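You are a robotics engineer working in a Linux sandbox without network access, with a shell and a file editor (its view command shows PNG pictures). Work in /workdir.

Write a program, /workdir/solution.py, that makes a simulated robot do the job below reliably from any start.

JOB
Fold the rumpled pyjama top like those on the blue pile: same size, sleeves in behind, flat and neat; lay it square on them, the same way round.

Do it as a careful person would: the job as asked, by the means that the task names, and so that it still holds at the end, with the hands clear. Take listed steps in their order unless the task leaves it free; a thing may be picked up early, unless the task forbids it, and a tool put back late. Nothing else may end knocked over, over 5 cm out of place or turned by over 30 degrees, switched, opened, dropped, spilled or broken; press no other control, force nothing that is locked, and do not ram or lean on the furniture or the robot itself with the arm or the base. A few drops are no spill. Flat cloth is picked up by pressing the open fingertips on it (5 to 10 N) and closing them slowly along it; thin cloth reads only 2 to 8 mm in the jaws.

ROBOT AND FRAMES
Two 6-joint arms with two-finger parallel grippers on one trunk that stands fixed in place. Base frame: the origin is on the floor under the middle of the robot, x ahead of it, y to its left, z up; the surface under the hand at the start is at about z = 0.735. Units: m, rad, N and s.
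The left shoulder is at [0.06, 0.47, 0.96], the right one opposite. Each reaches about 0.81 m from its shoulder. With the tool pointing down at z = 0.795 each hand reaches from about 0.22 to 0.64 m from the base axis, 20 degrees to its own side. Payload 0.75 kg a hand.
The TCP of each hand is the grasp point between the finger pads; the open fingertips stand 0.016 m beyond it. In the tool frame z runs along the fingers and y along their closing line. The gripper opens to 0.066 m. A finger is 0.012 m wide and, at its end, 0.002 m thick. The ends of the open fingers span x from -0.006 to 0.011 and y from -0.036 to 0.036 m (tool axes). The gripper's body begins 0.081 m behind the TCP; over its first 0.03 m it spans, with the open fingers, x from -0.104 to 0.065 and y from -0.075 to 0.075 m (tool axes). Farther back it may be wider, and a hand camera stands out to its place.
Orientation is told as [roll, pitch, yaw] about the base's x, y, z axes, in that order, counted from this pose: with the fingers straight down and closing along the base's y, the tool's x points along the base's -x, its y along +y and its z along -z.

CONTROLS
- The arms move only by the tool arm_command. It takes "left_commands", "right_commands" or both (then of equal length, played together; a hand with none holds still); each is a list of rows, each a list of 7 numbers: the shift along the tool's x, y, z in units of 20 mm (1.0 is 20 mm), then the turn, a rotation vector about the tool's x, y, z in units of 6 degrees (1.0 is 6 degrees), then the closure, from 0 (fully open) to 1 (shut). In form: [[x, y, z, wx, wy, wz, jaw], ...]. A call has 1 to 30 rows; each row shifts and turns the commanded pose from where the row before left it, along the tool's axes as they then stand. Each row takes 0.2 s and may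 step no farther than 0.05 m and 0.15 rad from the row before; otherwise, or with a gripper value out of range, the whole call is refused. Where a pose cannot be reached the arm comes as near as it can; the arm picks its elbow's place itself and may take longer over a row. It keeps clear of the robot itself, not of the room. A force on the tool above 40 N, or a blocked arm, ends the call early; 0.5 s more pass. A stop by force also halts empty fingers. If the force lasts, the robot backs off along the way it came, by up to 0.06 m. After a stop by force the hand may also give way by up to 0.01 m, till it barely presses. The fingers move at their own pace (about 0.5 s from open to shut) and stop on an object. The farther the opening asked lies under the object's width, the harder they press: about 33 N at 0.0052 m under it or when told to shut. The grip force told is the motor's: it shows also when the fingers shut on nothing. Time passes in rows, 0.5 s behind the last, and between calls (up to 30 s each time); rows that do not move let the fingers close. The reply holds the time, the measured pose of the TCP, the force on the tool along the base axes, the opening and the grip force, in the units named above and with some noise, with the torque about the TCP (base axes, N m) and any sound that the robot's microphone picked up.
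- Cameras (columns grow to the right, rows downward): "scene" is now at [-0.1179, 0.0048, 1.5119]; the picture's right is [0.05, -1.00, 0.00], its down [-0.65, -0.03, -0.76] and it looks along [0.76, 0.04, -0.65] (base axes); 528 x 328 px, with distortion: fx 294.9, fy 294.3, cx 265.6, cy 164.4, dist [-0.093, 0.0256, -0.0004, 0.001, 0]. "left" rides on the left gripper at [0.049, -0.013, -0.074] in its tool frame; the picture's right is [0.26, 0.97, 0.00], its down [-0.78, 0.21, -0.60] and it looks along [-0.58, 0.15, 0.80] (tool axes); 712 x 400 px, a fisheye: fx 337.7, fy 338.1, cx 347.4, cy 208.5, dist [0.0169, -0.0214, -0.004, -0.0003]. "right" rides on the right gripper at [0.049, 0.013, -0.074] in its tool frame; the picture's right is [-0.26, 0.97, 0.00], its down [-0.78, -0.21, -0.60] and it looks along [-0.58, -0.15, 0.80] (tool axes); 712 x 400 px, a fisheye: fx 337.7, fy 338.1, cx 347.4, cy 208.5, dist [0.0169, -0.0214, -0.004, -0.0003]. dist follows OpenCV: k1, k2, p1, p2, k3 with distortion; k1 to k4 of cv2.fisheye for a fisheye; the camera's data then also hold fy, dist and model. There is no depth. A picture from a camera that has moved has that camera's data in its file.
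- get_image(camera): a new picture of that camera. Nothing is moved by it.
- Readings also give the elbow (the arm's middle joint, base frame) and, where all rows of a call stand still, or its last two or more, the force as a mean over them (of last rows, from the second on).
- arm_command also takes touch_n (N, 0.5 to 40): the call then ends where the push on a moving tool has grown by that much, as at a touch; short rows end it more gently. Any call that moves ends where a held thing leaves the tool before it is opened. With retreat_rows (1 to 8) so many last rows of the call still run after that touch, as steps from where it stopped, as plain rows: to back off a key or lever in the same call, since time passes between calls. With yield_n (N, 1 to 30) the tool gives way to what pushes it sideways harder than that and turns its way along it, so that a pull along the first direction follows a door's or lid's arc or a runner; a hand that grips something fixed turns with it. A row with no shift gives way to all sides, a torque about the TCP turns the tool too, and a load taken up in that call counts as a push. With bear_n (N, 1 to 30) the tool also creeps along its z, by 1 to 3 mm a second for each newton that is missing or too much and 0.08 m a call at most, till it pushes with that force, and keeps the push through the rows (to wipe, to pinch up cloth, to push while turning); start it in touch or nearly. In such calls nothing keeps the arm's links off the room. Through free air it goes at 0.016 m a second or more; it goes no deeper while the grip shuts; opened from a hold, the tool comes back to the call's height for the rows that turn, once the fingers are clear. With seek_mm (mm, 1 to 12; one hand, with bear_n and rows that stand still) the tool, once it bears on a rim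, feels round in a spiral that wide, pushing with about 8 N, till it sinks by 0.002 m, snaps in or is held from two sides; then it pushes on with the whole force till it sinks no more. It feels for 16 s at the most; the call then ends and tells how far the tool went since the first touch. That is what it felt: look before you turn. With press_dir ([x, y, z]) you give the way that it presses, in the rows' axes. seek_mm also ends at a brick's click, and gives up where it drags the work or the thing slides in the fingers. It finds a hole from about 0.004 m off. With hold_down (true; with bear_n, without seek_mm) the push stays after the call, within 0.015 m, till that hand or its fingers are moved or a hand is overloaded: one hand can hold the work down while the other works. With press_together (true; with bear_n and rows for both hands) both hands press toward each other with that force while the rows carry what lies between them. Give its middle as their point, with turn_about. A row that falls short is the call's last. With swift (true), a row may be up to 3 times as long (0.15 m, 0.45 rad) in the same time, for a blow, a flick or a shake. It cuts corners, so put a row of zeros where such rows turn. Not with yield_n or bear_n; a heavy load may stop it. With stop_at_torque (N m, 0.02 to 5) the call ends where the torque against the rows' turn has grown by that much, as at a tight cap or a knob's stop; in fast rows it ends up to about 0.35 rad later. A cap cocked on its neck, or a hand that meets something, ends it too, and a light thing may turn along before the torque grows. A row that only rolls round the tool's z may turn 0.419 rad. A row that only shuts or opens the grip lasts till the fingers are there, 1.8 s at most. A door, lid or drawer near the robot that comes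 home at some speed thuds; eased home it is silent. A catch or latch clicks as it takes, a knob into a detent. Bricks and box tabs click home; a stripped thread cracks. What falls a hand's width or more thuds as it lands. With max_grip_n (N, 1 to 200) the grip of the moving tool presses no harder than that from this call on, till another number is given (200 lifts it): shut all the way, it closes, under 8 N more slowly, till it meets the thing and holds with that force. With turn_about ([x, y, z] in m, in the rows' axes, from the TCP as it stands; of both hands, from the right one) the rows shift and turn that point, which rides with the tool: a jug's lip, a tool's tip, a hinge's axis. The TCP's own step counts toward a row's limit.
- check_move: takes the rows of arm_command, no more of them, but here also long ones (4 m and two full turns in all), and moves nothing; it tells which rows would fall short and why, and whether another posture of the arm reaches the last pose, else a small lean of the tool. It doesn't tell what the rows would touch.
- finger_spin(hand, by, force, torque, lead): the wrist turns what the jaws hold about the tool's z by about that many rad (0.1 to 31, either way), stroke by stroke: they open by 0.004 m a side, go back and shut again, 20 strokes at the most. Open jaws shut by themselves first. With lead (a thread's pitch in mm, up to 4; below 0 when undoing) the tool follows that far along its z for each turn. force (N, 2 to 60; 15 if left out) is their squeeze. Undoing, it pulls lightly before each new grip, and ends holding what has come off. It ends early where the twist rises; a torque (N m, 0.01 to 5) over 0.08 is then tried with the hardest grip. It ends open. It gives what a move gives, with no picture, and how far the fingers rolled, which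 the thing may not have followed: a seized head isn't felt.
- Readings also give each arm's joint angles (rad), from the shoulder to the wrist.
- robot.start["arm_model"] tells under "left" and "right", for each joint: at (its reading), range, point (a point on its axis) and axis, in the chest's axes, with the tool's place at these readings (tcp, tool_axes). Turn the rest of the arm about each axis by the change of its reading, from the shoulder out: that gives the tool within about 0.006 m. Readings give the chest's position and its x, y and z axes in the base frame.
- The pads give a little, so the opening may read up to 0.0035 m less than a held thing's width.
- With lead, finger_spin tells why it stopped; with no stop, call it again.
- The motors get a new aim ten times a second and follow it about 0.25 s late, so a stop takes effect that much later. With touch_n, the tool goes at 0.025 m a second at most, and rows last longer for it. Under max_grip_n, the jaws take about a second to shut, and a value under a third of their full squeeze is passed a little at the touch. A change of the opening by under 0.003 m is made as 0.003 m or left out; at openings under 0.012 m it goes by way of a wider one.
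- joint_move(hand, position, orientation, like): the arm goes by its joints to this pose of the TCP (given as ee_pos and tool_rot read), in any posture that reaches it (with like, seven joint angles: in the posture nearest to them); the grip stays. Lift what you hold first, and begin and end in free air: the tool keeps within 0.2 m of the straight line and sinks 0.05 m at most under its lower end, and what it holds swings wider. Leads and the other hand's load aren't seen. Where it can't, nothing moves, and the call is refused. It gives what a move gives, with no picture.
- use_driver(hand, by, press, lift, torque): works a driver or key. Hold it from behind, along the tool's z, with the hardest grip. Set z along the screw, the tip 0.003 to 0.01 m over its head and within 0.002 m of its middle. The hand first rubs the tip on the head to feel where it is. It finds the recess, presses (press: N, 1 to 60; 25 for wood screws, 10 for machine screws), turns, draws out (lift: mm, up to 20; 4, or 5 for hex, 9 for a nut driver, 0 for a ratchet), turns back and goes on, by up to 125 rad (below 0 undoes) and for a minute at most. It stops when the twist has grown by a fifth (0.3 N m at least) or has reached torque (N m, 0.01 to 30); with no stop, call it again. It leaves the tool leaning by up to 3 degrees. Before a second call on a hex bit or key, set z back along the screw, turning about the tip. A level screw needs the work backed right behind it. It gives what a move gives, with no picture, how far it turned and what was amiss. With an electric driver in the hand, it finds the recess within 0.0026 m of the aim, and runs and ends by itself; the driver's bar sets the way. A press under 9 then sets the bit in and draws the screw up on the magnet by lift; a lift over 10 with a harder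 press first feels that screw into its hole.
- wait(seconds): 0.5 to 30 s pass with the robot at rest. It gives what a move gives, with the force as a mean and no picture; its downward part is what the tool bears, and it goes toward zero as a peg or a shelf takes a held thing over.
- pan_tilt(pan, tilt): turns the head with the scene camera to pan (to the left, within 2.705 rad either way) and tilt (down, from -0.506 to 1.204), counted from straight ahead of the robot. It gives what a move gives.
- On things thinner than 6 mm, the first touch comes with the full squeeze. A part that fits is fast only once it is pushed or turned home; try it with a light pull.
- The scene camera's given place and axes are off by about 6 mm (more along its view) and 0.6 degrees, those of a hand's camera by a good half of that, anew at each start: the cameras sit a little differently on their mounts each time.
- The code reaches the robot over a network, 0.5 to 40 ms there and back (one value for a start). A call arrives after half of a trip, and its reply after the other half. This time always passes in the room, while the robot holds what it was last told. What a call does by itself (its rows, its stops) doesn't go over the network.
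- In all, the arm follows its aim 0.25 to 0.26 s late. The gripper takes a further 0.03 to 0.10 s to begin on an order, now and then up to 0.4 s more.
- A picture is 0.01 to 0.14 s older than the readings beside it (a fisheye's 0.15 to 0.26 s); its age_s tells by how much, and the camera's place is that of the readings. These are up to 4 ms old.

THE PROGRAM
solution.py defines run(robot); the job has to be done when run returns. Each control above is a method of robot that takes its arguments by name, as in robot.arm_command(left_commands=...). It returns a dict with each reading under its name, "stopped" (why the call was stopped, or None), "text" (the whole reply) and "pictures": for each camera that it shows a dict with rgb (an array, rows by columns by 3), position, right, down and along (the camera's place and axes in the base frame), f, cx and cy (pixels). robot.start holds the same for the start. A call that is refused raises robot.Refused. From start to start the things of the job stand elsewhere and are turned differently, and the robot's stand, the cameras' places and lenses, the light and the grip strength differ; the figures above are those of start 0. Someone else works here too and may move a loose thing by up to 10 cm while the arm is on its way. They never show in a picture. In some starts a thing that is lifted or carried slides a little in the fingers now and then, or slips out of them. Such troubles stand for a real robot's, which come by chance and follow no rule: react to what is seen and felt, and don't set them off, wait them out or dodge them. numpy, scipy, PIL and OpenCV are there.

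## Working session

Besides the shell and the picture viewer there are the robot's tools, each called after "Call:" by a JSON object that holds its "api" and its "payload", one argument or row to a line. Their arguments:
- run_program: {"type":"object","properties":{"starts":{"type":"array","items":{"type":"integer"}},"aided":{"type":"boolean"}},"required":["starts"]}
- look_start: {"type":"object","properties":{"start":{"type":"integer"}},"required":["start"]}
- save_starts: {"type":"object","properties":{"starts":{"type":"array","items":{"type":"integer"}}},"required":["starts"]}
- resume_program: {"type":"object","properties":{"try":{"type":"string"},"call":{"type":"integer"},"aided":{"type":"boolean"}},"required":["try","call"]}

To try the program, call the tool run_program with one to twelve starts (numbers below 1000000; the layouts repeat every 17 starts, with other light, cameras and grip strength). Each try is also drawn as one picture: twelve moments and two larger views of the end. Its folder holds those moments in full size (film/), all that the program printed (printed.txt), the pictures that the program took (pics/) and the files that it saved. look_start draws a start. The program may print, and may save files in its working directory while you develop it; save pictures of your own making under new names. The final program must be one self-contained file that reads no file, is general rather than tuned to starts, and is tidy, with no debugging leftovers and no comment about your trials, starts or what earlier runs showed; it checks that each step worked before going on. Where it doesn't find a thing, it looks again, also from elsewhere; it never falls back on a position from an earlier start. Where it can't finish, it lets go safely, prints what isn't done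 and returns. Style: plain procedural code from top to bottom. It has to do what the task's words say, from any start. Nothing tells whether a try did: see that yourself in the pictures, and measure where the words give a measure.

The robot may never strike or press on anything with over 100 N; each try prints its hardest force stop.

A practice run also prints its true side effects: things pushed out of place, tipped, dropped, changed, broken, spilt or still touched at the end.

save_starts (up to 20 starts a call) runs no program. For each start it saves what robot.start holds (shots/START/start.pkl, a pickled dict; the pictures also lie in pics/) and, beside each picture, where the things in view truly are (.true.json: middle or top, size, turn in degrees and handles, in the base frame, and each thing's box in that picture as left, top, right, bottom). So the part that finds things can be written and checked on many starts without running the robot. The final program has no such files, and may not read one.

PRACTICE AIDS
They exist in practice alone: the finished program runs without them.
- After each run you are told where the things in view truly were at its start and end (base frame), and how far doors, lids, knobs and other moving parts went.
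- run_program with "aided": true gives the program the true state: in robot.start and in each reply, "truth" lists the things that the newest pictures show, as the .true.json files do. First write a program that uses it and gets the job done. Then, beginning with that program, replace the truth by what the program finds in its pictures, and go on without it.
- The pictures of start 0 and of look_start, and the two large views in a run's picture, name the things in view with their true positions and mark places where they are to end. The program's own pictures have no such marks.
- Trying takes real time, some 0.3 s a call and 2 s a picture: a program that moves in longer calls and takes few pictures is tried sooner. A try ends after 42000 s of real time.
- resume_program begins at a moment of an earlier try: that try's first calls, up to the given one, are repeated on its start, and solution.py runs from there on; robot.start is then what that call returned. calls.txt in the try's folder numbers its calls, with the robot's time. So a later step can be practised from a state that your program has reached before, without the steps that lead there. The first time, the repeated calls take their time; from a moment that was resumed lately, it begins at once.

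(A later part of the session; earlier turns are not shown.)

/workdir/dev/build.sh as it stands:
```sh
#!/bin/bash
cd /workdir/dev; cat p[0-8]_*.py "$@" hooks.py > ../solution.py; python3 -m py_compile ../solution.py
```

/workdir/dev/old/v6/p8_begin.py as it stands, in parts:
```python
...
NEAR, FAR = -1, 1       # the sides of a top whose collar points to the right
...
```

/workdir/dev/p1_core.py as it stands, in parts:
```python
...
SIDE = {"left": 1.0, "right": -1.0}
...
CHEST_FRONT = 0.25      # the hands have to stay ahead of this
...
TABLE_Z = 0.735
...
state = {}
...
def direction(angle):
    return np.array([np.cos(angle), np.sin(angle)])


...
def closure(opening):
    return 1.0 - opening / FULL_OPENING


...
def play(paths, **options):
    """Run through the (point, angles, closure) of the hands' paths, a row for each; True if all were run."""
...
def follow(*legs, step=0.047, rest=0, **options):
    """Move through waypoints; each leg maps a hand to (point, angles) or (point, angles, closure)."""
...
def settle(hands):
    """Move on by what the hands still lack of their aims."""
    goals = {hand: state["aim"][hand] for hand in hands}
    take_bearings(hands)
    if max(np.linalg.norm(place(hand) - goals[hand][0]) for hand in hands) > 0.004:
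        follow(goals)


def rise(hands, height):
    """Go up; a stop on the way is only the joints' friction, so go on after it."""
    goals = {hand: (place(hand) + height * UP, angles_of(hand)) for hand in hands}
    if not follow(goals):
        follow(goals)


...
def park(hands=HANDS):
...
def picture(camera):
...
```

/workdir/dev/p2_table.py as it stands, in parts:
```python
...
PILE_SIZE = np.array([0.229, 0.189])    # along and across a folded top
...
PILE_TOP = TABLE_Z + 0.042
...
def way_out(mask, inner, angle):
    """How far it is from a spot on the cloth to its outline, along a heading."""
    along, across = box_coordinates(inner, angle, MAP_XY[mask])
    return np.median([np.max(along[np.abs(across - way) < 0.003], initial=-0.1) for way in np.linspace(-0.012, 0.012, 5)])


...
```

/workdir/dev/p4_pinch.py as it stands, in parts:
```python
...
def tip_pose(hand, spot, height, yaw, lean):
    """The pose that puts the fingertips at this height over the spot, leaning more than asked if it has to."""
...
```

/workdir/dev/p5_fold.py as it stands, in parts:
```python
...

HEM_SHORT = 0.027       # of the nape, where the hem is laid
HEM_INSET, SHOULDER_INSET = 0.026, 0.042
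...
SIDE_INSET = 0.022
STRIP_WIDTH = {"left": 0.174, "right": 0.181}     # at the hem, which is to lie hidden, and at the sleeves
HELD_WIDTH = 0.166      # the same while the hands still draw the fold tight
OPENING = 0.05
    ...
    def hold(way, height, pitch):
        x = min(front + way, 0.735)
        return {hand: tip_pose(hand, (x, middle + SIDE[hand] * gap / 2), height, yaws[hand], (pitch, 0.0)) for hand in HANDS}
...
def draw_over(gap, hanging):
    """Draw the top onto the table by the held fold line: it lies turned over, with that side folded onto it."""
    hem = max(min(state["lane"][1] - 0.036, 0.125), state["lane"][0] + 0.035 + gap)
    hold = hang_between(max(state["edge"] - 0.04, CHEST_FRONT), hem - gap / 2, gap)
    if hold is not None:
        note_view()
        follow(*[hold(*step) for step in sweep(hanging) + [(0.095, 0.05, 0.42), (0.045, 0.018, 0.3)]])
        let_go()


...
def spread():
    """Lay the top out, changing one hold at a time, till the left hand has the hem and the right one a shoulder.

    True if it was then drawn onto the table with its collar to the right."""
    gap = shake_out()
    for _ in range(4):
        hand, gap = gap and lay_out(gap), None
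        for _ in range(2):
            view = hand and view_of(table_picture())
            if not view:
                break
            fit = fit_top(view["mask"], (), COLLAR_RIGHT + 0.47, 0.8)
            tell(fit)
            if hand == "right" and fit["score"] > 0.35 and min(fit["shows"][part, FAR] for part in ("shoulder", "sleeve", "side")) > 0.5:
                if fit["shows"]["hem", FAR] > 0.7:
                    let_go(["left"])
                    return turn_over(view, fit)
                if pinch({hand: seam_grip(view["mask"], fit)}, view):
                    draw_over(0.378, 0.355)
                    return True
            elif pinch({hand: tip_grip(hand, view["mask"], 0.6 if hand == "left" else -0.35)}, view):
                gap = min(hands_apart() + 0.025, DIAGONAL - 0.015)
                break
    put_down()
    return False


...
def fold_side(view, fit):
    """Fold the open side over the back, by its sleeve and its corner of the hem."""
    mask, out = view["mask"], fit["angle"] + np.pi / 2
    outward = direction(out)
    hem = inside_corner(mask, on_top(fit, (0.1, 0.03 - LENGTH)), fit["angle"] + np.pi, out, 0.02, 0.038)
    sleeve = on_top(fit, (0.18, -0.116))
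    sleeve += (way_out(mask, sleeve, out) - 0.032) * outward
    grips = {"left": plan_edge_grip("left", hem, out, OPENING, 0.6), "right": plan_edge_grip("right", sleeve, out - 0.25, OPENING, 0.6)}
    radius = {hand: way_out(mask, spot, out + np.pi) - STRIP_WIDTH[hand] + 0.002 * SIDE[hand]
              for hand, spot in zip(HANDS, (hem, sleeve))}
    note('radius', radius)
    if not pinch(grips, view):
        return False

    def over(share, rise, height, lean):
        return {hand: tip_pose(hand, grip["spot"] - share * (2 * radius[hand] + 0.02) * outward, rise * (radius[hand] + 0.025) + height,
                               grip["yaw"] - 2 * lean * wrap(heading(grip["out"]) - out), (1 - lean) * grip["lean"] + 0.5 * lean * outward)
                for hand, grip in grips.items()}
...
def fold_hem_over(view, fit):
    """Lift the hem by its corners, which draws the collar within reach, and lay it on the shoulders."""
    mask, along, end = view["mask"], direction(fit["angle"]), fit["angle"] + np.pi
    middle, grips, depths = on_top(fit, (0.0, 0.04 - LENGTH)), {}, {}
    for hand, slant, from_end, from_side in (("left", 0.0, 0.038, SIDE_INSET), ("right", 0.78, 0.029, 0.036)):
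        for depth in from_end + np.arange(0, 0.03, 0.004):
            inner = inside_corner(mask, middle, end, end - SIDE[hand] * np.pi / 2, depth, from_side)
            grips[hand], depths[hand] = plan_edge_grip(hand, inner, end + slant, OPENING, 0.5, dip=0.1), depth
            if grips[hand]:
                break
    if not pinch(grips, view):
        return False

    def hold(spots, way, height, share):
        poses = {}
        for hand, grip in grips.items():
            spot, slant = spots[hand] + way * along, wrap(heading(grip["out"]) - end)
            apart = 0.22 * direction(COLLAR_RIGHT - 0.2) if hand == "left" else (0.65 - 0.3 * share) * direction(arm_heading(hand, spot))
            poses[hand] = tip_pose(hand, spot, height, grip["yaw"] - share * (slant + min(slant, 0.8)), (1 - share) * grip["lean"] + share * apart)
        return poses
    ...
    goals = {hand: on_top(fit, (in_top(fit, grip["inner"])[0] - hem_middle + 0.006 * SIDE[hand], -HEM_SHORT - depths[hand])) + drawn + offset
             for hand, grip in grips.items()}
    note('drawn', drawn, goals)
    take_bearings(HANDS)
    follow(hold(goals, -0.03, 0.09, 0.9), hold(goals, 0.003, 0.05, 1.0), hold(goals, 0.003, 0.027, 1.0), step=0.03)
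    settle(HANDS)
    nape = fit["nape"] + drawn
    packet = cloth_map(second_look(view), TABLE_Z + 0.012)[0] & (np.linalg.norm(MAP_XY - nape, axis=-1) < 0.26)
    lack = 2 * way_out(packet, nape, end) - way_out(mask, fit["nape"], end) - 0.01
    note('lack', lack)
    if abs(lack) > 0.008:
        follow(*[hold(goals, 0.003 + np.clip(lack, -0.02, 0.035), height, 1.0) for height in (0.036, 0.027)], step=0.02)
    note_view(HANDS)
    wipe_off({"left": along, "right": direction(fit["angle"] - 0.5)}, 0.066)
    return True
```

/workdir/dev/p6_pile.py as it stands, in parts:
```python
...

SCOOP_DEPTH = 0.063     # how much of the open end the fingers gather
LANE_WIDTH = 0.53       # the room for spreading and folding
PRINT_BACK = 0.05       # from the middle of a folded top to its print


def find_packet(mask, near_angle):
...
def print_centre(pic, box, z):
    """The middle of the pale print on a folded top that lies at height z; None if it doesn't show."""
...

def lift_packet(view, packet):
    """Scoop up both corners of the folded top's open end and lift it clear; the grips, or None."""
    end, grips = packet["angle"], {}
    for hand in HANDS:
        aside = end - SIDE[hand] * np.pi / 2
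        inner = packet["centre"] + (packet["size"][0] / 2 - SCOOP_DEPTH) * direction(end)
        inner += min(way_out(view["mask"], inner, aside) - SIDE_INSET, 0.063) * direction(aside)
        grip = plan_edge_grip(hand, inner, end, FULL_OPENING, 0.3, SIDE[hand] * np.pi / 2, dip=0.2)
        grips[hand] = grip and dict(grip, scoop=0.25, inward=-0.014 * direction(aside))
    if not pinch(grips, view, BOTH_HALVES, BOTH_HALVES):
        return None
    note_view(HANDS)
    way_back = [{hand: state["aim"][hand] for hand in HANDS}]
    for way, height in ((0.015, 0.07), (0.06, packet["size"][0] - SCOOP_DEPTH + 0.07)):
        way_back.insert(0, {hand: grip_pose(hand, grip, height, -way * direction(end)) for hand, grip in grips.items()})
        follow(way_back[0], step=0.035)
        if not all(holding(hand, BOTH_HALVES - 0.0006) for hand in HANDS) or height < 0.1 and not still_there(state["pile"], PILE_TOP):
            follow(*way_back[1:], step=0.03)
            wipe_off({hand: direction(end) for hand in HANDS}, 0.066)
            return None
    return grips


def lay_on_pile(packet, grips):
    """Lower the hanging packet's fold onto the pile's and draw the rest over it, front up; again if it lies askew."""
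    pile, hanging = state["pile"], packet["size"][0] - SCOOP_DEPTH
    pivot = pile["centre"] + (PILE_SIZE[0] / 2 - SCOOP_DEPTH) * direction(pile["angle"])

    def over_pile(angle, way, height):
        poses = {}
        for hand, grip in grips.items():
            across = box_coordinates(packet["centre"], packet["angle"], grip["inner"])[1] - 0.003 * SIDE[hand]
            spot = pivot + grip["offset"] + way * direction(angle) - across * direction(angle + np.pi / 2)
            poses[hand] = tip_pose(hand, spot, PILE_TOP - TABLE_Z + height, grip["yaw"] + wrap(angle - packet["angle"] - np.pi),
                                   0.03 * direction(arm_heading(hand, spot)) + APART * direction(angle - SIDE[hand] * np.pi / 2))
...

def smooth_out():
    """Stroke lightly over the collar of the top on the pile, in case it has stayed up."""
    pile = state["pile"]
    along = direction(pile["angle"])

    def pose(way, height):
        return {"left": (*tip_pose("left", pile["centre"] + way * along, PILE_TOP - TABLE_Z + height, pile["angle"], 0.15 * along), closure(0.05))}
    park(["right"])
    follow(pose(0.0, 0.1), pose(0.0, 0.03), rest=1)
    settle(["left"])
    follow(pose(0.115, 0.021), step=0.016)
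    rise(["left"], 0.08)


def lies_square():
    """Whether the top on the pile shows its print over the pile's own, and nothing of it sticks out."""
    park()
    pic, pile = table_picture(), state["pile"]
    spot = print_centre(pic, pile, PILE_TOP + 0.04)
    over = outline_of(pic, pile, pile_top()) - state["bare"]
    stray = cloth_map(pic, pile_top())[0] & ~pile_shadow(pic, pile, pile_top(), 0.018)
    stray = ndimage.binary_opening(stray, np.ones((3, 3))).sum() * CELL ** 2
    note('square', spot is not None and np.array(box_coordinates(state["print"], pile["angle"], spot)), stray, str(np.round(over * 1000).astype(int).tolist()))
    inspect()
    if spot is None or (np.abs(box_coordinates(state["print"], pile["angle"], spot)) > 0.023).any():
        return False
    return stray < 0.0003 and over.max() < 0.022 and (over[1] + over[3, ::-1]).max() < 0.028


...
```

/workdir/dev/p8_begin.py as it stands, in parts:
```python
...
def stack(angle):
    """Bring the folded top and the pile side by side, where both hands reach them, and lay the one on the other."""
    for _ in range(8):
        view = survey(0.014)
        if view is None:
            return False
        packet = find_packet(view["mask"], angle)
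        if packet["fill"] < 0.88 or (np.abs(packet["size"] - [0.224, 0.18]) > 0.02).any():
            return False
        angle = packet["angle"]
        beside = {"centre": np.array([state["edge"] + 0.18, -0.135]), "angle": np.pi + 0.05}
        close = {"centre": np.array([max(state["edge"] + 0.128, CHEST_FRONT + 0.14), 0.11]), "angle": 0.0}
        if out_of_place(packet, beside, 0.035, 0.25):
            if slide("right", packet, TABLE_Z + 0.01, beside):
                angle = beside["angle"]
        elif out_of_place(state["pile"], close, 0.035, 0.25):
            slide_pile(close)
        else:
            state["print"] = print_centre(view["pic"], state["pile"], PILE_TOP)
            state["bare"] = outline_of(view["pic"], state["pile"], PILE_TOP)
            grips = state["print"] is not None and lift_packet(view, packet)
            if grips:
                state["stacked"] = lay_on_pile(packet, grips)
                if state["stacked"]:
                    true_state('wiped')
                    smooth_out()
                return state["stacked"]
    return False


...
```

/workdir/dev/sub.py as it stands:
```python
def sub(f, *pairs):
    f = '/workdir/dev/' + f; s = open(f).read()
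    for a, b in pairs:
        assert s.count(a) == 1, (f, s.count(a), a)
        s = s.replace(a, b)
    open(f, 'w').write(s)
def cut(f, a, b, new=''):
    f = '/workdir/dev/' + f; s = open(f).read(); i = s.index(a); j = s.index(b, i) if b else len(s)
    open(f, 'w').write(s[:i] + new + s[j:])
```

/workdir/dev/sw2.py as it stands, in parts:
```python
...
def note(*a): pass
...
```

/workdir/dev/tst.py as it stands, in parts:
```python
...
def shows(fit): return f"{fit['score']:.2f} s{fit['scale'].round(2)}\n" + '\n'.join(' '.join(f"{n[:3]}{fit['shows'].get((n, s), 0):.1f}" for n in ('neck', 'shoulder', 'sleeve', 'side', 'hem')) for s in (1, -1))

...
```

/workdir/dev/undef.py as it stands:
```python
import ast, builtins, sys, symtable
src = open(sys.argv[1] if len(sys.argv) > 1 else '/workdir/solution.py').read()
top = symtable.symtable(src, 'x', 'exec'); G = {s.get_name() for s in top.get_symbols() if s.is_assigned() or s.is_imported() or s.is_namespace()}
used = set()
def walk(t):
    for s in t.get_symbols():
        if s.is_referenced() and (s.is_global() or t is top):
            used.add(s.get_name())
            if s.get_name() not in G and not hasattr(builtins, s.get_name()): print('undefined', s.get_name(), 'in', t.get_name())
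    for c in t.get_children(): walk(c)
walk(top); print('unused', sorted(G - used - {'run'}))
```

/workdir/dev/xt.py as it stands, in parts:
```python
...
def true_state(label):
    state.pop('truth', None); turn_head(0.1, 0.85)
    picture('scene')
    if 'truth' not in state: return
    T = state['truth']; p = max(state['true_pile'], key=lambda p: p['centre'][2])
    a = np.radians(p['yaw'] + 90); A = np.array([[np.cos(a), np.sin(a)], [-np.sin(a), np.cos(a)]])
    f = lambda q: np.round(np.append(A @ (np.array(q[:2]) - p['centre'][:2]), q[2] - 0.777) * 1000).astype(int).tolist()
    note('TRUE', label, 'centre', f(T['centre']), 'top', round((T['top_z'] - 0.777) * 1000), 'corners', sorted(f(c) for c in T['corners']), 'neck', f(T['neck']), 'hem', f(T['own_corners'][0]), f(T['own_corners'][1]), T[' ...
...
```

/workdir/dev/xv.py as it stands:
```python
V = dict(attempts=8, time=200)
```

```bash
cd /workdir/dev; python3 fv.py 45 81 82 83 84
```

```text
(1600, 1362, 3)
```

View /workdir/pics/a.png

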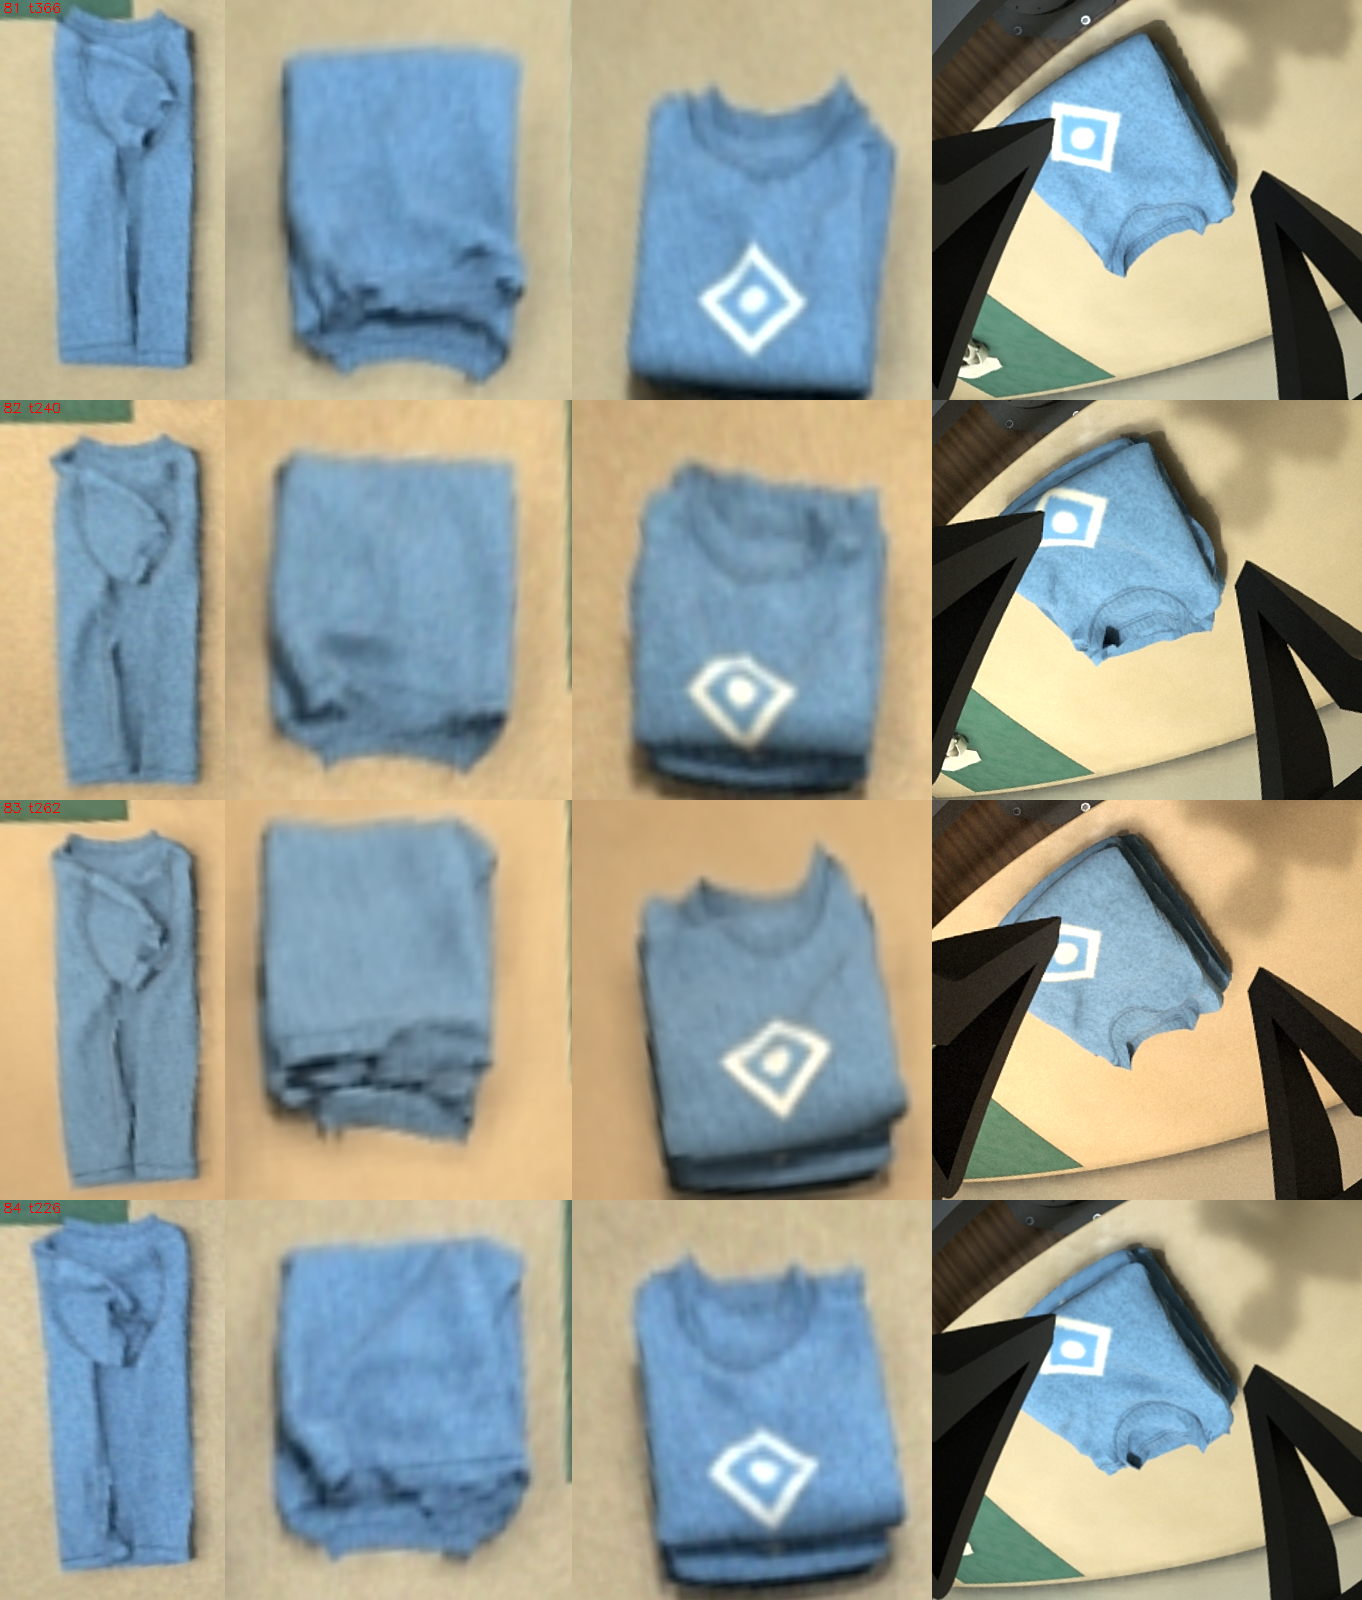

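```bash
cd /workdir/runs; for r in 041_start* 044_start* 045_start8*; do echo -n "$r: "; grep -h -E " lack |find_packet|lift_packet" $r/log.txt | sed -E 's/.* lack (.{7}).*/lack \1/; s/.*size:\[([0-9. ]+)\].*/[\1]/; s/.*lift_packet.*None$/MISS/; s/.*lift_packet.*/lift/' | tr '\n' ' '; echo; done; cat ../dev/x15.py ../dev/xr.py
```

```text
041_start51: lack -0.0059 [0.218 0.184] [0.224 0.177] [0.224 0.177] [0.224 0.177] 
041_start54: lack 0.00165 [0.213 0.182] [0.221 0.175] [0.221 0.175] [0.221 0.175] 
041_start55: lack 0.01053 [0.218 0.176] [0.222 0.188] [0.223 0.188] [0.223 0.188] 
041_start56: lack 0.02010 [0.217 0.182] [0.22  0.183] [0.22  0.184] [0.22  0.184] 
041_start58: 
041_start63: lack -0.0061 [0.213 0.176] [0.217 0.175] [0.217 0.175] [0.217 0.175] 
044_start69: lack -0.0004 [0.215 0.175] [0.219 0.178] [0.219 0.178] [0.219 0.178] 
044_start72: lack 0.01110 [0.219 0.179] [0.221 0.19 ] [0.221 0.19 ] [0.221 0.19 ] [0.214 0.19 ] [0.214 0.19 ] [0.214 0.19 ] [0.212 0.19 ] [0.212 0.19 ] [0.211 0.191] [0.212 0.191] [0.212 0.191] 
044_start74: lack 0.00461 [0.216 0.174] [0.225 0.174] [0.225 0.174] [0.225 0.174] 
044_start76: lack 0.01637 [0.22  0.172] [0.231 0.171] [0.23  0.172] [0.23  0.172] 
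044_start78: lack 0.00024 [0.218 0.166] [0.223 0.168] [0.223 0.168] [0.223 0.168] 
044_start79: lack 0.01936 [0.22  0.171] [0.226 0.172] [0.227 0.173] [0.227 0.173] 
045_start81: lack 0.00097 [0.22  0.173] [0.227 0.169] [0.227 0.169] [0.227 0.169] 
045_start82: lack -0.0038 [0.21  0.178] [0.213 0.177] [0.213 0.177] [0.213 0.177] 
045_start83: lack 0.00655 [0.225 0.168] [0.233 0.168] [0.233 0.169] [0.233 0.169] [0.218 0.168] [0.218 0.168] 
045_start84: lack -0.0159 [0.21 0.18] [0.219 0.18 ] [0.219 0.18 ] [0.219 0.18 ] 


def run(robot):
    resume(robot, '041_start63')
    state.update(stacked=False, home=None, pile=dict(centre=np.array([0.389, 0.107]), angle=0.06))
    if not stack(np.pi): return
    smooth_out()
    side_view(); park(); true_state('stroked'); lies_square()


def resume(robot, src=None, jaws=(0.0, 0.0)):
    state.clear()
    try:
        state.update(_pickle.load(open(f'/workdir/runs/{src}/state.pkl', 'rb')))
    except Exception as e:
        print('no state', e)
        state.update(cast={}, edge=0.25)
    state.update(robot=robot, reading=robot.start, aim={}, ways={h: np.zeros(2) for h in HANDS}, jaw=dict(zip(HANDS, jaws)))
    state.setdefault('home', None); state.setdefault('stacked', False)
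    state.pop('head', None)
    for hand in HANDS:
        aim_as_measured(hand)
    if not state['cast']:
        for c in ('scene',) + HANDS: learn_table_colour(picture(c))
def corners():
    table_picture()
    return np.array(state['truth']['own_corners'])[:, :2]
def away(hands=HANDS):
    follow({h: (place(h) + 0.1 * UP, angles_of(h)) for h in hands}, {h: (np.array([0.36, SIDE[h] * 0.36, 1.02]), tilted(0.2), 0.0) for h in hands})
def carry(goals, height):
    """fingertips to the spots at that height, keeping the tool's yaw"""
    leg = {}
    for h, spot in goals.items():
        closing = heading(tool_axes(h, *state['aim'][h])[:, 1])
        ang = pinch_angles(h, spot, closing, angles_of(h)[2])
        if ang is None: ang = angles_of(h)
        leg[h] = (over(h, spot, ang, height), ang)
    return leg
```

```bash
cd /workdir/dev; mkdir -p old/v15; cp p*_*.py old/v15/; cat > /tmp/e.py <<'EOF'
from sub import *
sub('p5_fold.py',
 ('HEM_SHORT = 0.027       # of the nape, where the hem is laid', 'HEM_SHORT = 0.04        # of the nape, where the hem is first laid'),
 ('STRIP_WIDTH = {"left": 0.174, "right": 0.181}     # at the hem, which is to lie hidden, and at the sleeves', 'STRIP_WIDTH = {"left": 0.178, "right": 0.183}     # at the hem, which is to lie hidden, and at the sleeves'),
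 ('''STRIP_WIDTH[hand] + 0.002 * SIDE[hand]
              for hand''', '''STRIP_WIDTH[hand] for hand'''),
 ('HELD_WIDTH = 0.166 ', 'HELD_WIDTH = 0.168 '),
 ('max(state["edge"] - 0.04, CHEST_FRONT)', 'max(state["edge"] - 0.028, CHEST_FRONT)'),
 ('''            if hand == "right" and fit["score"] > 0.35 and min(fit["shows"][part, FAR] for part in ("shoulder", "sleeve", "side")) > 0.5:
''', '''            shows = {name: share for (name, side), share in fit["shows"].items() if side == FAR}
            if hand == "right" and fit["score"] > 0.32 and min(shows["shoulder"], shows["sleeve"]) > 0.5 and shows["side"] > 0.3:
'''),
 ('''if fit["shows"]["hem", FAR] > 0.7:''', '''if shows["hem"] > 0.7:'''),
 ('''depth, from_side)
            grips''', '''depth, from_side)
            inner[0] = max(inner[0], state["edge"] + 0.038)
            grips'''),
 ('''way_out(mask, fit["nape"], end) - 0.01
''', '''way_out(mask, fit["nape"], end) - 0.017
'''),
 ('''    if abs(lack) > 0.008:
        follow(*[hold(goals, 0.003 + np.clip(lack, -0.02, 0.035), height''', '''    if lack > 0.004:
        follow(*[hold(goals, 0.003 + min(lack, 0.04), height'''),
)
sub('p6_pile.py',
 ('SCOOP_DEPTH = 0.063     # how much of the open end the fingers gather\n', ''),
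 ('''PRINT_BACK = 0.05       # from the middle of a folded top to its print
''', '''PRINT_BACK = 0.05       # from the middle of a folded top to its print
BULGE = 0.04            # how high the print lies on a fresh fold
'''),
 ('''def lift_packet(view, packet):''', '''def scoop_depth(packet):
    """How much of the open end the fingers gather, so that they catch the hem too."""
    return np.clip(packet["size"][0] - 0.16, 0.062, 0.072)


def lift_packet(view, packet):'''),
 ('(packet["size"][0] / 2 - SCOOP_DEPTH)', '(packet["size"][0] / 2 - scoop_depth(packet))'),
 ('packet["size"][0] - SCOOP_DEPTH + 0.07', 'packet["size"][0] - scoop_depth(packet) + 0.07'),
 ('state["pile"], packet["size"][0] - SCOOP_DEPTH', 'state["pile"], packet["size"][0] - scoop_depth(packet)'),
 ('(PILE_SIZE[0] / 2 - SCOOP_DEPTH) * direction', '(PILE_SIZE[0] / 2 - 0.013 - scoop_depth(packet)) * direction'),
 ('print_centre(pic, pile, PILE_TOP + 0.04)', 'print_centre(pic, pile, PILE_TOP + BULGE)'),
)
cut('p6_pile.py', 'def smooth_out():', 'def lies_square():', '''def smooth_out():
    """Stroke down the collar of the top on the pile, then draw it on till the print lies over the pile's own."""
    pile = state["pile"]
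    along = direction(pile["angle"])

    def pose(spot, way, height, lean=0.0):
        return (*tip_pose("left", spot + way * along, PILE_TOP - TABLE_Z + height, pile["angle"], lean * along), closure(OPENING))
    park(["right"])
    follow(*[{"left": pose(pile["centre"], -0.012, height, 0.15)} for height in (0.1, 0.032)], rest=1)
    settle(["left"])
    follow({"left": pose(pile["centre"], 0.105, 0.021, 0.15)}, step=0.016)
    for _ in range(2):
        rise(["left"], 0.045)
        true_state('stroked')
        spot = print_centre(picture("scene"), pile, PILE_TOP + BULGE)
        lack = 0.0 if spot is None else (state["print"] - spot) @ along + 0.004
        note('pull', lack)
        if lack < 0.008:
            break
        follow(*[{"left": pose(spot, 0.12, height)} for height in (0.05, 0.02)], step=0.025)
        ways = np.append(np.zeros(5), np.linspace(0.0, min(lack, 0.03) + 0.006, 6))
        play({"left": [pose(spot, 0.12 + way, 0.02) for way in ways]}, bear_n=3.0)
    rise(["left"], 0.05)


''')
sub('p8_begin.py', ('[0.224, 0.18]', '[0.226, 0.18]'))
EOF
PYTHONPATH=. python3 /tmp/e.py; cat sub.py; python3 undef.py; cat e.sh; sed -n '/^def smooth_out/,/^def take_off/p' p6_pile.py | tail -22 | head -8
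```

```text
def sub(f, *pairs):
    f = '/workdir/dev/' + f; s = open(f).read()
    for a, b in pairs:
        assert s.count(a) == 1, (f, s.count(a), a)
        s = s.replace(a, b)
    open(f, 'w').write(s)
def cut(f, a, b, new=''):
    f = '/workdir/dev/' + f; s = open(f).read(); i = s.index(a); j = s.index(b, i) if b else len(s)
    open(f, 'w').write(s[:i] + new + s[j:])
unused ['side_view', 'ticket']
#!/bin/bash
W=150 /workdir/dev/ev.sh "$@" | sed -E 's/([0-9]\.[0-9]{3})[0-9]+/\1/g; s/\|([0-9]* (fit|find_packet|square))/\n  \1/g; s/(fit 0\.[12][0-9] [^|]{0,22})[^|]*/\1/g' | cut -c1-${C:-260}
        follow(*[{"left": pose(spot, 0.12, height)} for height in (0.05, 0.02)], step=0.025)
        ways = np.append(np.zeros(5), np.linspace(0.0, min(lack, 0.03) + 0.006, 6))
        play({"left": [pose(spot, 0.12 + way, 0.02) for way in ways]}, bear_n=3.0)
    rise(["left"], 0.05)


def lies_square():
    """Whether the top on the pile shows its print over the pile's own, and nothing of it sticks out."""
```

```bash
cd /workdir/dev; cat fake.py | head -40; ./build.sh xt.py xv.py
```

```text
"""Kinematic stand-in for the robot: checks rows, reach and timing offline."""
import pickle, numpy as np
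from scipy.spatial.transform import Rotation
DOWN = np.diag([-1.0, 1.0, -1.0])
class Fake:
    class Refused(Exception): pass
    def __init__(s, start=0):
        s.start = pickle.load(open(f'/workdir/shots/{start}/start.pkl', 'rb'))
        s.r = dict(s.start); s.t = 0
        s.P = {h: (np.array(s.start[h + '_ee_pos']), Rotation.from_euler('xyz', s.start[h + '_tool_rot']).as_matrix() @ DOWN) for h in ('left', 'right')}
        s.trace = []
    def arm_command(s, **k):
        for h in s.P:
            rows = k.get(h + '_commands')
            if not rows: continue
            assert len(rows) <= 30
            p, R = s.P[h]
            for r in rows:
                d, w = np.array(r[:3]) * 0.02, np.array(r[3:6]) * np.radians(6)
                f = 3 if k.get('swift') else 1
                assert np.linalg.norm(d) <= 0.05 * f and np.linalg.norm(w) <= 0.15 * f and 0 <= r[6] <= 1, (d, w, r)
                p = p + R @ d; R = R @ Rotation.from_rotvec(w).as_matrix()
                sh = np.array([0.06, 0.47 if h == 'left' else -0.47, 0.96])
                assert np.linalg.norm(p - 0.2 * R[:, 2] - sh) < 0.604
                w = p - 0.2 * R[:, 2] - sh; d = np.linalg.norm(w); el = np.arcsin(w[2] / d); al = np.arccos(d / 0.606)
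                u = w[:2] / np.linalg.norm(w[:2])
                elbow = sh + 0.306 * np.append(u * np.cos(el + al), np.sin(el + al))
                fore = (w + sh - elbow) / np.linalg.norm(w + sh - elbow)
                n = np.array([-u[1], u[0], 0]); dn = np.cross(n, fore); t = R[:, 2]
                q4 = np.arctan2(t @ np.cross(fore, dn), t @ dn); n2 = Rotation.from_rotvec(q4 * fore).apply(n)
                q6 = np.arctan2(np.cross(n2, R[:, 1]) @ t, n2 @ R[:, 1])
                box = np.array([[x, y, z] for x in (-0.115, 0.065) for y in (-0.075, 0.075) for z in (-0.081, -0.13)]) @ R.T + p
                s.trace.append(dict(h=h, t=round(s.t, 1), p=p, elbow=abs(elbow[1]), q5=np.arccos(fore @ t), q4=abs(q4), q6=abs(q6), low=box[:, 2].min() - 0.735, wall=box[:, 1].max(), d=d, q2=el + al))
            s.P[h] = p, R; n = len(rows)
            s.r[h + '_ee_pos'] = list(p); s.r[h + '_tool_rot'] = list(Rotation.from_matrix(R @ DOWN).as_euler('xyz'))
            s.r[h + '_width'] = max(0.003, 0.066 * (1 - rows[-1][6]))
        s.t += 0.2 * n + 0.5
        s.r.update(t=s.t, stopped=None, text='')
        return dict(s.r)
    def pan_tilt(s, **k): s.t += 1; return dict(s.r)
```

Call:
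{"api": "run_program", "payload": {
  "starts": [85,87,89,90,92,97],
  "aided": true
}}

```text
start 85: the program ran to its end; ended at 239 s after 160 calls; force stops 0; side effects: none; picture: runs/046_start85/film.png
truly, at the start (base frame, m): rumpled pyjama top middle [0.494, 0.036, 0.757], its own corners (two of the hem, then the upper outer ends) [[0.439, 0.031, 0.738], [0.5, 0.04, 0.737], [0.504, -0.034, 0.736], [0.492, 0.159, 0.737]], the middle of its top edge [0.549, 0.053, 0.737], 22% lying open; folded pyjama top middle [0.391, 0.321, 0.766], turned -93.0 degrees; folded pyjama top middle [0.401, 0.321, 0.745], turned -95.0 degrees; slatted drainer middle [0.32, -0.355, 0.744], turned 0.0 degrees
truly, at the end (base frame, m): rumpled pyjama top middle [0.366, 0.328, 0.789], its own corners (two of the hem, then the upper outer ends) [[0.464, 0.349, 0.786], [0.444, 0.305, 0.785], [0.394, 0.359, 0.781], [0.387, 0.251, 0.797]], the middle of its top edge [0.481, 0.315, 0.778], 26% lying open; pink soap middle [0.32, -0.47, 0.747], turned 0.0 degrees; soap dish middle [0.32, -0.595, 0.75], turned 0.0 degrees; slatted drainer middle [0.32, -0.355, 0.744], turned 0.0 degrees; folded pyjama top middle [0.396, 0.324, 0.766], turned -96.0 degrees; soap lid middle [0.32, -0.72, 0.759], turned 0.0 degrees; folded pyjama top middle [0.406, 0.322, 0.745], turned -99.0 degrees
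Not done: the top does not lie neatly folded on the pile.

start 87: the program ran to its end; ended at 259 s after 163 calls; force stops 0; side effects: none; picture: runs/046_start87/film.png
truly, at the start (base frame, m): rumpled pyjama top middle [0.485, 0.059, 0.757], its own corners (two of the hem, then the upper outer ends) [[0.438, 0.03, 0.738], [0.488, 0.065, 0.737], [0.525, 0.002, 0.736], [0.427, 0.168, 0.737]], the middle of its top edge [0.526, 0.1, 0.737], 22% lying open; slatted drainer middle [0.32, -0.355, 0.744], turned 0.0 degrees; folded pyjama top middle [0.451, 0.435, 0.766], turned -120.0 degrees; pink soap middle [0.32, -0.47, 0.747], turned 0.0 degrees; folded pyjama top middle [0.459, 0.438, 0.745], turned -123.0 degrees
truly, at the end (base frame, m): rumpled pyjama top middle [0.412, 0.442, 0.788], its own corners (two of the hem, then the upper outer ends) [[0.499, 0.439, 0.782], [0.478, 0.382, 0.786], [0.441, 0.478, 0.782], [0.417, 0.392, 0.79]], the middle of its top edge [0.501, 0.38, 0.783], 27% lying open; pink soap middle [0.32, -0.47, 0.747], turned 0.0 degrees; soap dish middle [0.32, -0.595, 0.75], turned 0.0 degrees; slatted drainer middle [0.32, -0.355, 0.744], turned 0.0 degrees; folded pyjama top middle [0.435, 0.425, 0.766], turned -117.0 degrees; folded pyjama top middle [0.444, 0.429, 0.745], turned -120.0 degrees; soap lid middle [0.32, -0.72, 0.759], turned 0.0 degrees
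Not done: the top does not lie neatly folded on the pile.

start 89: the program ran to its end; ended at 234 s after 140 calls; force stops 2, the hardest at 54 N; side effects: none; picture: runs/046_start89/film.png
truly, at the start (base frame, m): rumpled pyjama top middle [0.501, 0.026, 0.757], its own corners (two of the hem, then the upper outer ends) [[0.445, 0.025, 0.738], [0.507, 0.03, 0.737], [0.506, -0.044, 0.736], [0.506, 0.149, 0.737]], the middle of its top edge [0.557, 0.04, 0.737], 22% lying open; folded pyjama top middle [0.461, 0.38, 0.766], turned -104.0 degrees; folded pyjama top middle [0.471, 0.38, 0.745], turned -107.0 degrees; slatted drainer middle [0.37, -0.305, 0.744], turned 0.0 degrees; pink soap middle [0.37, -0.42, 0.747], turned 0.0 degrees
truly, at the end (base frame, m): rumpled pyjama top middle [0.515, -0.143, 0.748], its own corners (two of the hem, then the upper outer ends) [[0.469, -0.103, 0.745], [0.415, -0.18, 0.752], [0.505, -0.12, 0.752], [0.481, -0.209, 0.74]], the middle of its top edge [0.403, -0.157, 0.737], 26% lying open; soap dish middle [0.37, -0.545, 0.75], turned 0.0 degrees; pink soap middle [0.37, -0.42, 0.747], turned 0.0 degrees; soap lid middle [0.37, -0.67, 0.759], turned 0.0 degrees; folded pyjama top middle [0.455, 0.382, 0.766], turned -109.0 degrees; slatted drainer middle [0.37, -0.305, 0.744], turned 0.0 degrees; folded pyjama top middle [0.464, 0.385, 0.745], turned -112.0 degrees
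Not done: the top does not lie neatly folded on the pile.

start 90: the program ran to its end; ended at 304 s after 189 calls; force stops 0; side effects: none; picture: runs/046_start90/film.png
truly, at the start (base frame, m): rumpled pyjama top middle [0.477, 0.055, 0.757], its own corners (two of the hem, then the upper outer ends) [[0.44, 0.014, 0.738], [0.478, 0.062, 0.737], [0.531, 0.012, 0.736], [0.39, 0.143, 0.737]], the middle of its top edge [0.505, 0.106, 0.737], 22% lying open; folded pyjama top middle [0.475, 0.272, 0.766], turned -67.0 degrees; folded pyjama top middle [0.482, 0.28, 0.745], turned -70.0 degrees; slatted drainer middle [0.32, -0.355, 0.744], turned 0.0 degrees
truly, at the end (base frame, m): rumpled pyjama top middle [0.44, 0.02, 0.756], its own corners (two of the hem, then the upper outer ends) [[0.451, 0.155, 0.742], [0.436, -0.054, 0.737], [0.404, -0.192, 0.747], [0.452, 0.12, 0.744]], the middle of its top edge [0.502, -0.01, 0.737], 30% lying open; pink soap middle [0.32, -0.47, 0.747], turned 0.0 degrees; soap dish middle [0.32, -0.595, 0.75], turned 0.0 degrees; slatted drainer middle [0.32, -0.355, 0.744], turned 0.0 degrees; soap lid middle [0.32, -0.72, 0.759], turned 0.0 degrees; folded pyjama top middle [0.466, 0.26, 0.766], turned -60.0 degrees; folded pyjama top middle [0.472, 0.265, 0.745], turned -63.0 degrees
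Not done: the top does not lie neatly folded on the pile.

start 92: the program ran to its end; ended at 326 s after 240 calls; force stops 0; side effects: none; picture: runs/046_start92/film.png
truly, at the start (base frame, m): rumpled pyjama top middle [0.516, 0.121, 0.757], its own corners (two of the hem, then the upper outer ends) [[0.462, 0.107, 0.738], [0.521, 0.126, 0.737], [0.537, 0.054, 0.736], [0.494, 0.242, 0.737]], the middle of its top edge [0.567, 0.147, 0.737], 22% lying open; slatted drainer middle [0.37, -0.305, 0.744], turned 0.0 degrees; folded pyjama top middle [0.552, 0.409, 0.766], turned -83.0 degrees; folded pyjama top middle [0.564, 0.418, 0.745], turned -86.0 degrees; pink soap middle [0.37, -0.42, 0.747], turned 0.0 degrees
truly, at the end (base frame, m): rumpled pyjama top middle [0.463, 0.012, 0.771], its own corners (two of the hem, then the upper outer ends) [[0.549, 0.027, 0.737], [0.487, 0.072, 0.79], [0.497, -0.005, 0.736], [0.43, 0.066, 0.757]], the middle of its top edge [0.427, 0.035, 0.742], 17% lying open; soap dish middle [0.37, -0.545, 0.75], turned 0.0 degrees; pink soap middle [0.37, -0.42, 0.747], turned 0.0 degrees; soap lid middle [0.37, -0.67, 0.759], turned 0.0 degrees; slatted drainer middle [0.37, -0.305, 0.744], turned 0.0 degrees; folded pyjama top middle [0.552, 0.409, 0.766], turned -83.0 degrees; folded pyjama top middle [0.564, 0.418, 0.745], turned -86.0 degrees
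Not done: the top does not lie neatly folded on the pile.

start 97: the program ran to its end; ended at 253 s after 162 calls; force stops 0; side effects: none; picture: runs/046_start97/film.png
truly, at the start (base frame, m): rumpled pyjama top middle [0.452, -0.024, 0.757], its own corners (two of the hem, then the upper outer ends) [[0.404, -0.053, 0.738], [0.455, -0.018, 0.737], [0.492, -0.082, 0.736], [0.395, 0.085, 0.736]], the middle of its top edge [0.493, 0.016, 0.737], 22% lying open; slatted drainer middle [0.32, -0.355, 0.744], turned 0.0 degrees; folded pyjama top middle [0.489, 0.314, 0.766], turned -116.0 degrees; folded pyjama top middle [0.497, 0.318, 0.745], turned -119.0 degrees
truly, at the end (base frame, m): rumpled pyjama top middle [0.466, -0.014, 0.752], its own corners (two of the hem, then the upper outer ends) [[0.497, -0.072, 0.772], [0.431, 0.163, 0.755], [0.547, -0.04, 0.749], [0.457, -0.163, 0.752]], the middle of its top edge [0.388, -0.155, 0.749], 25% lying open; pink soap middle [0.32, -0.47, 0.747], turned 0.0 degrees; soap dish middle [0.32, -0.595, 0.75], turned 0.0 degrees; slatted drainer middle [0.32, -0.355, 0.744], turned 0.0 degrees; soap lid middle [0.32, -0.72, 0.759], turned 0.0 degrees; folded pyjama top middle [0.482, 0.319, 0.766], turned -115.0 degrees; folded pyjama top middle [0.491, 0.323, 0.745], turned -118.0 degrees
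Not done: the top does not lie neatly folded on the pile.
```

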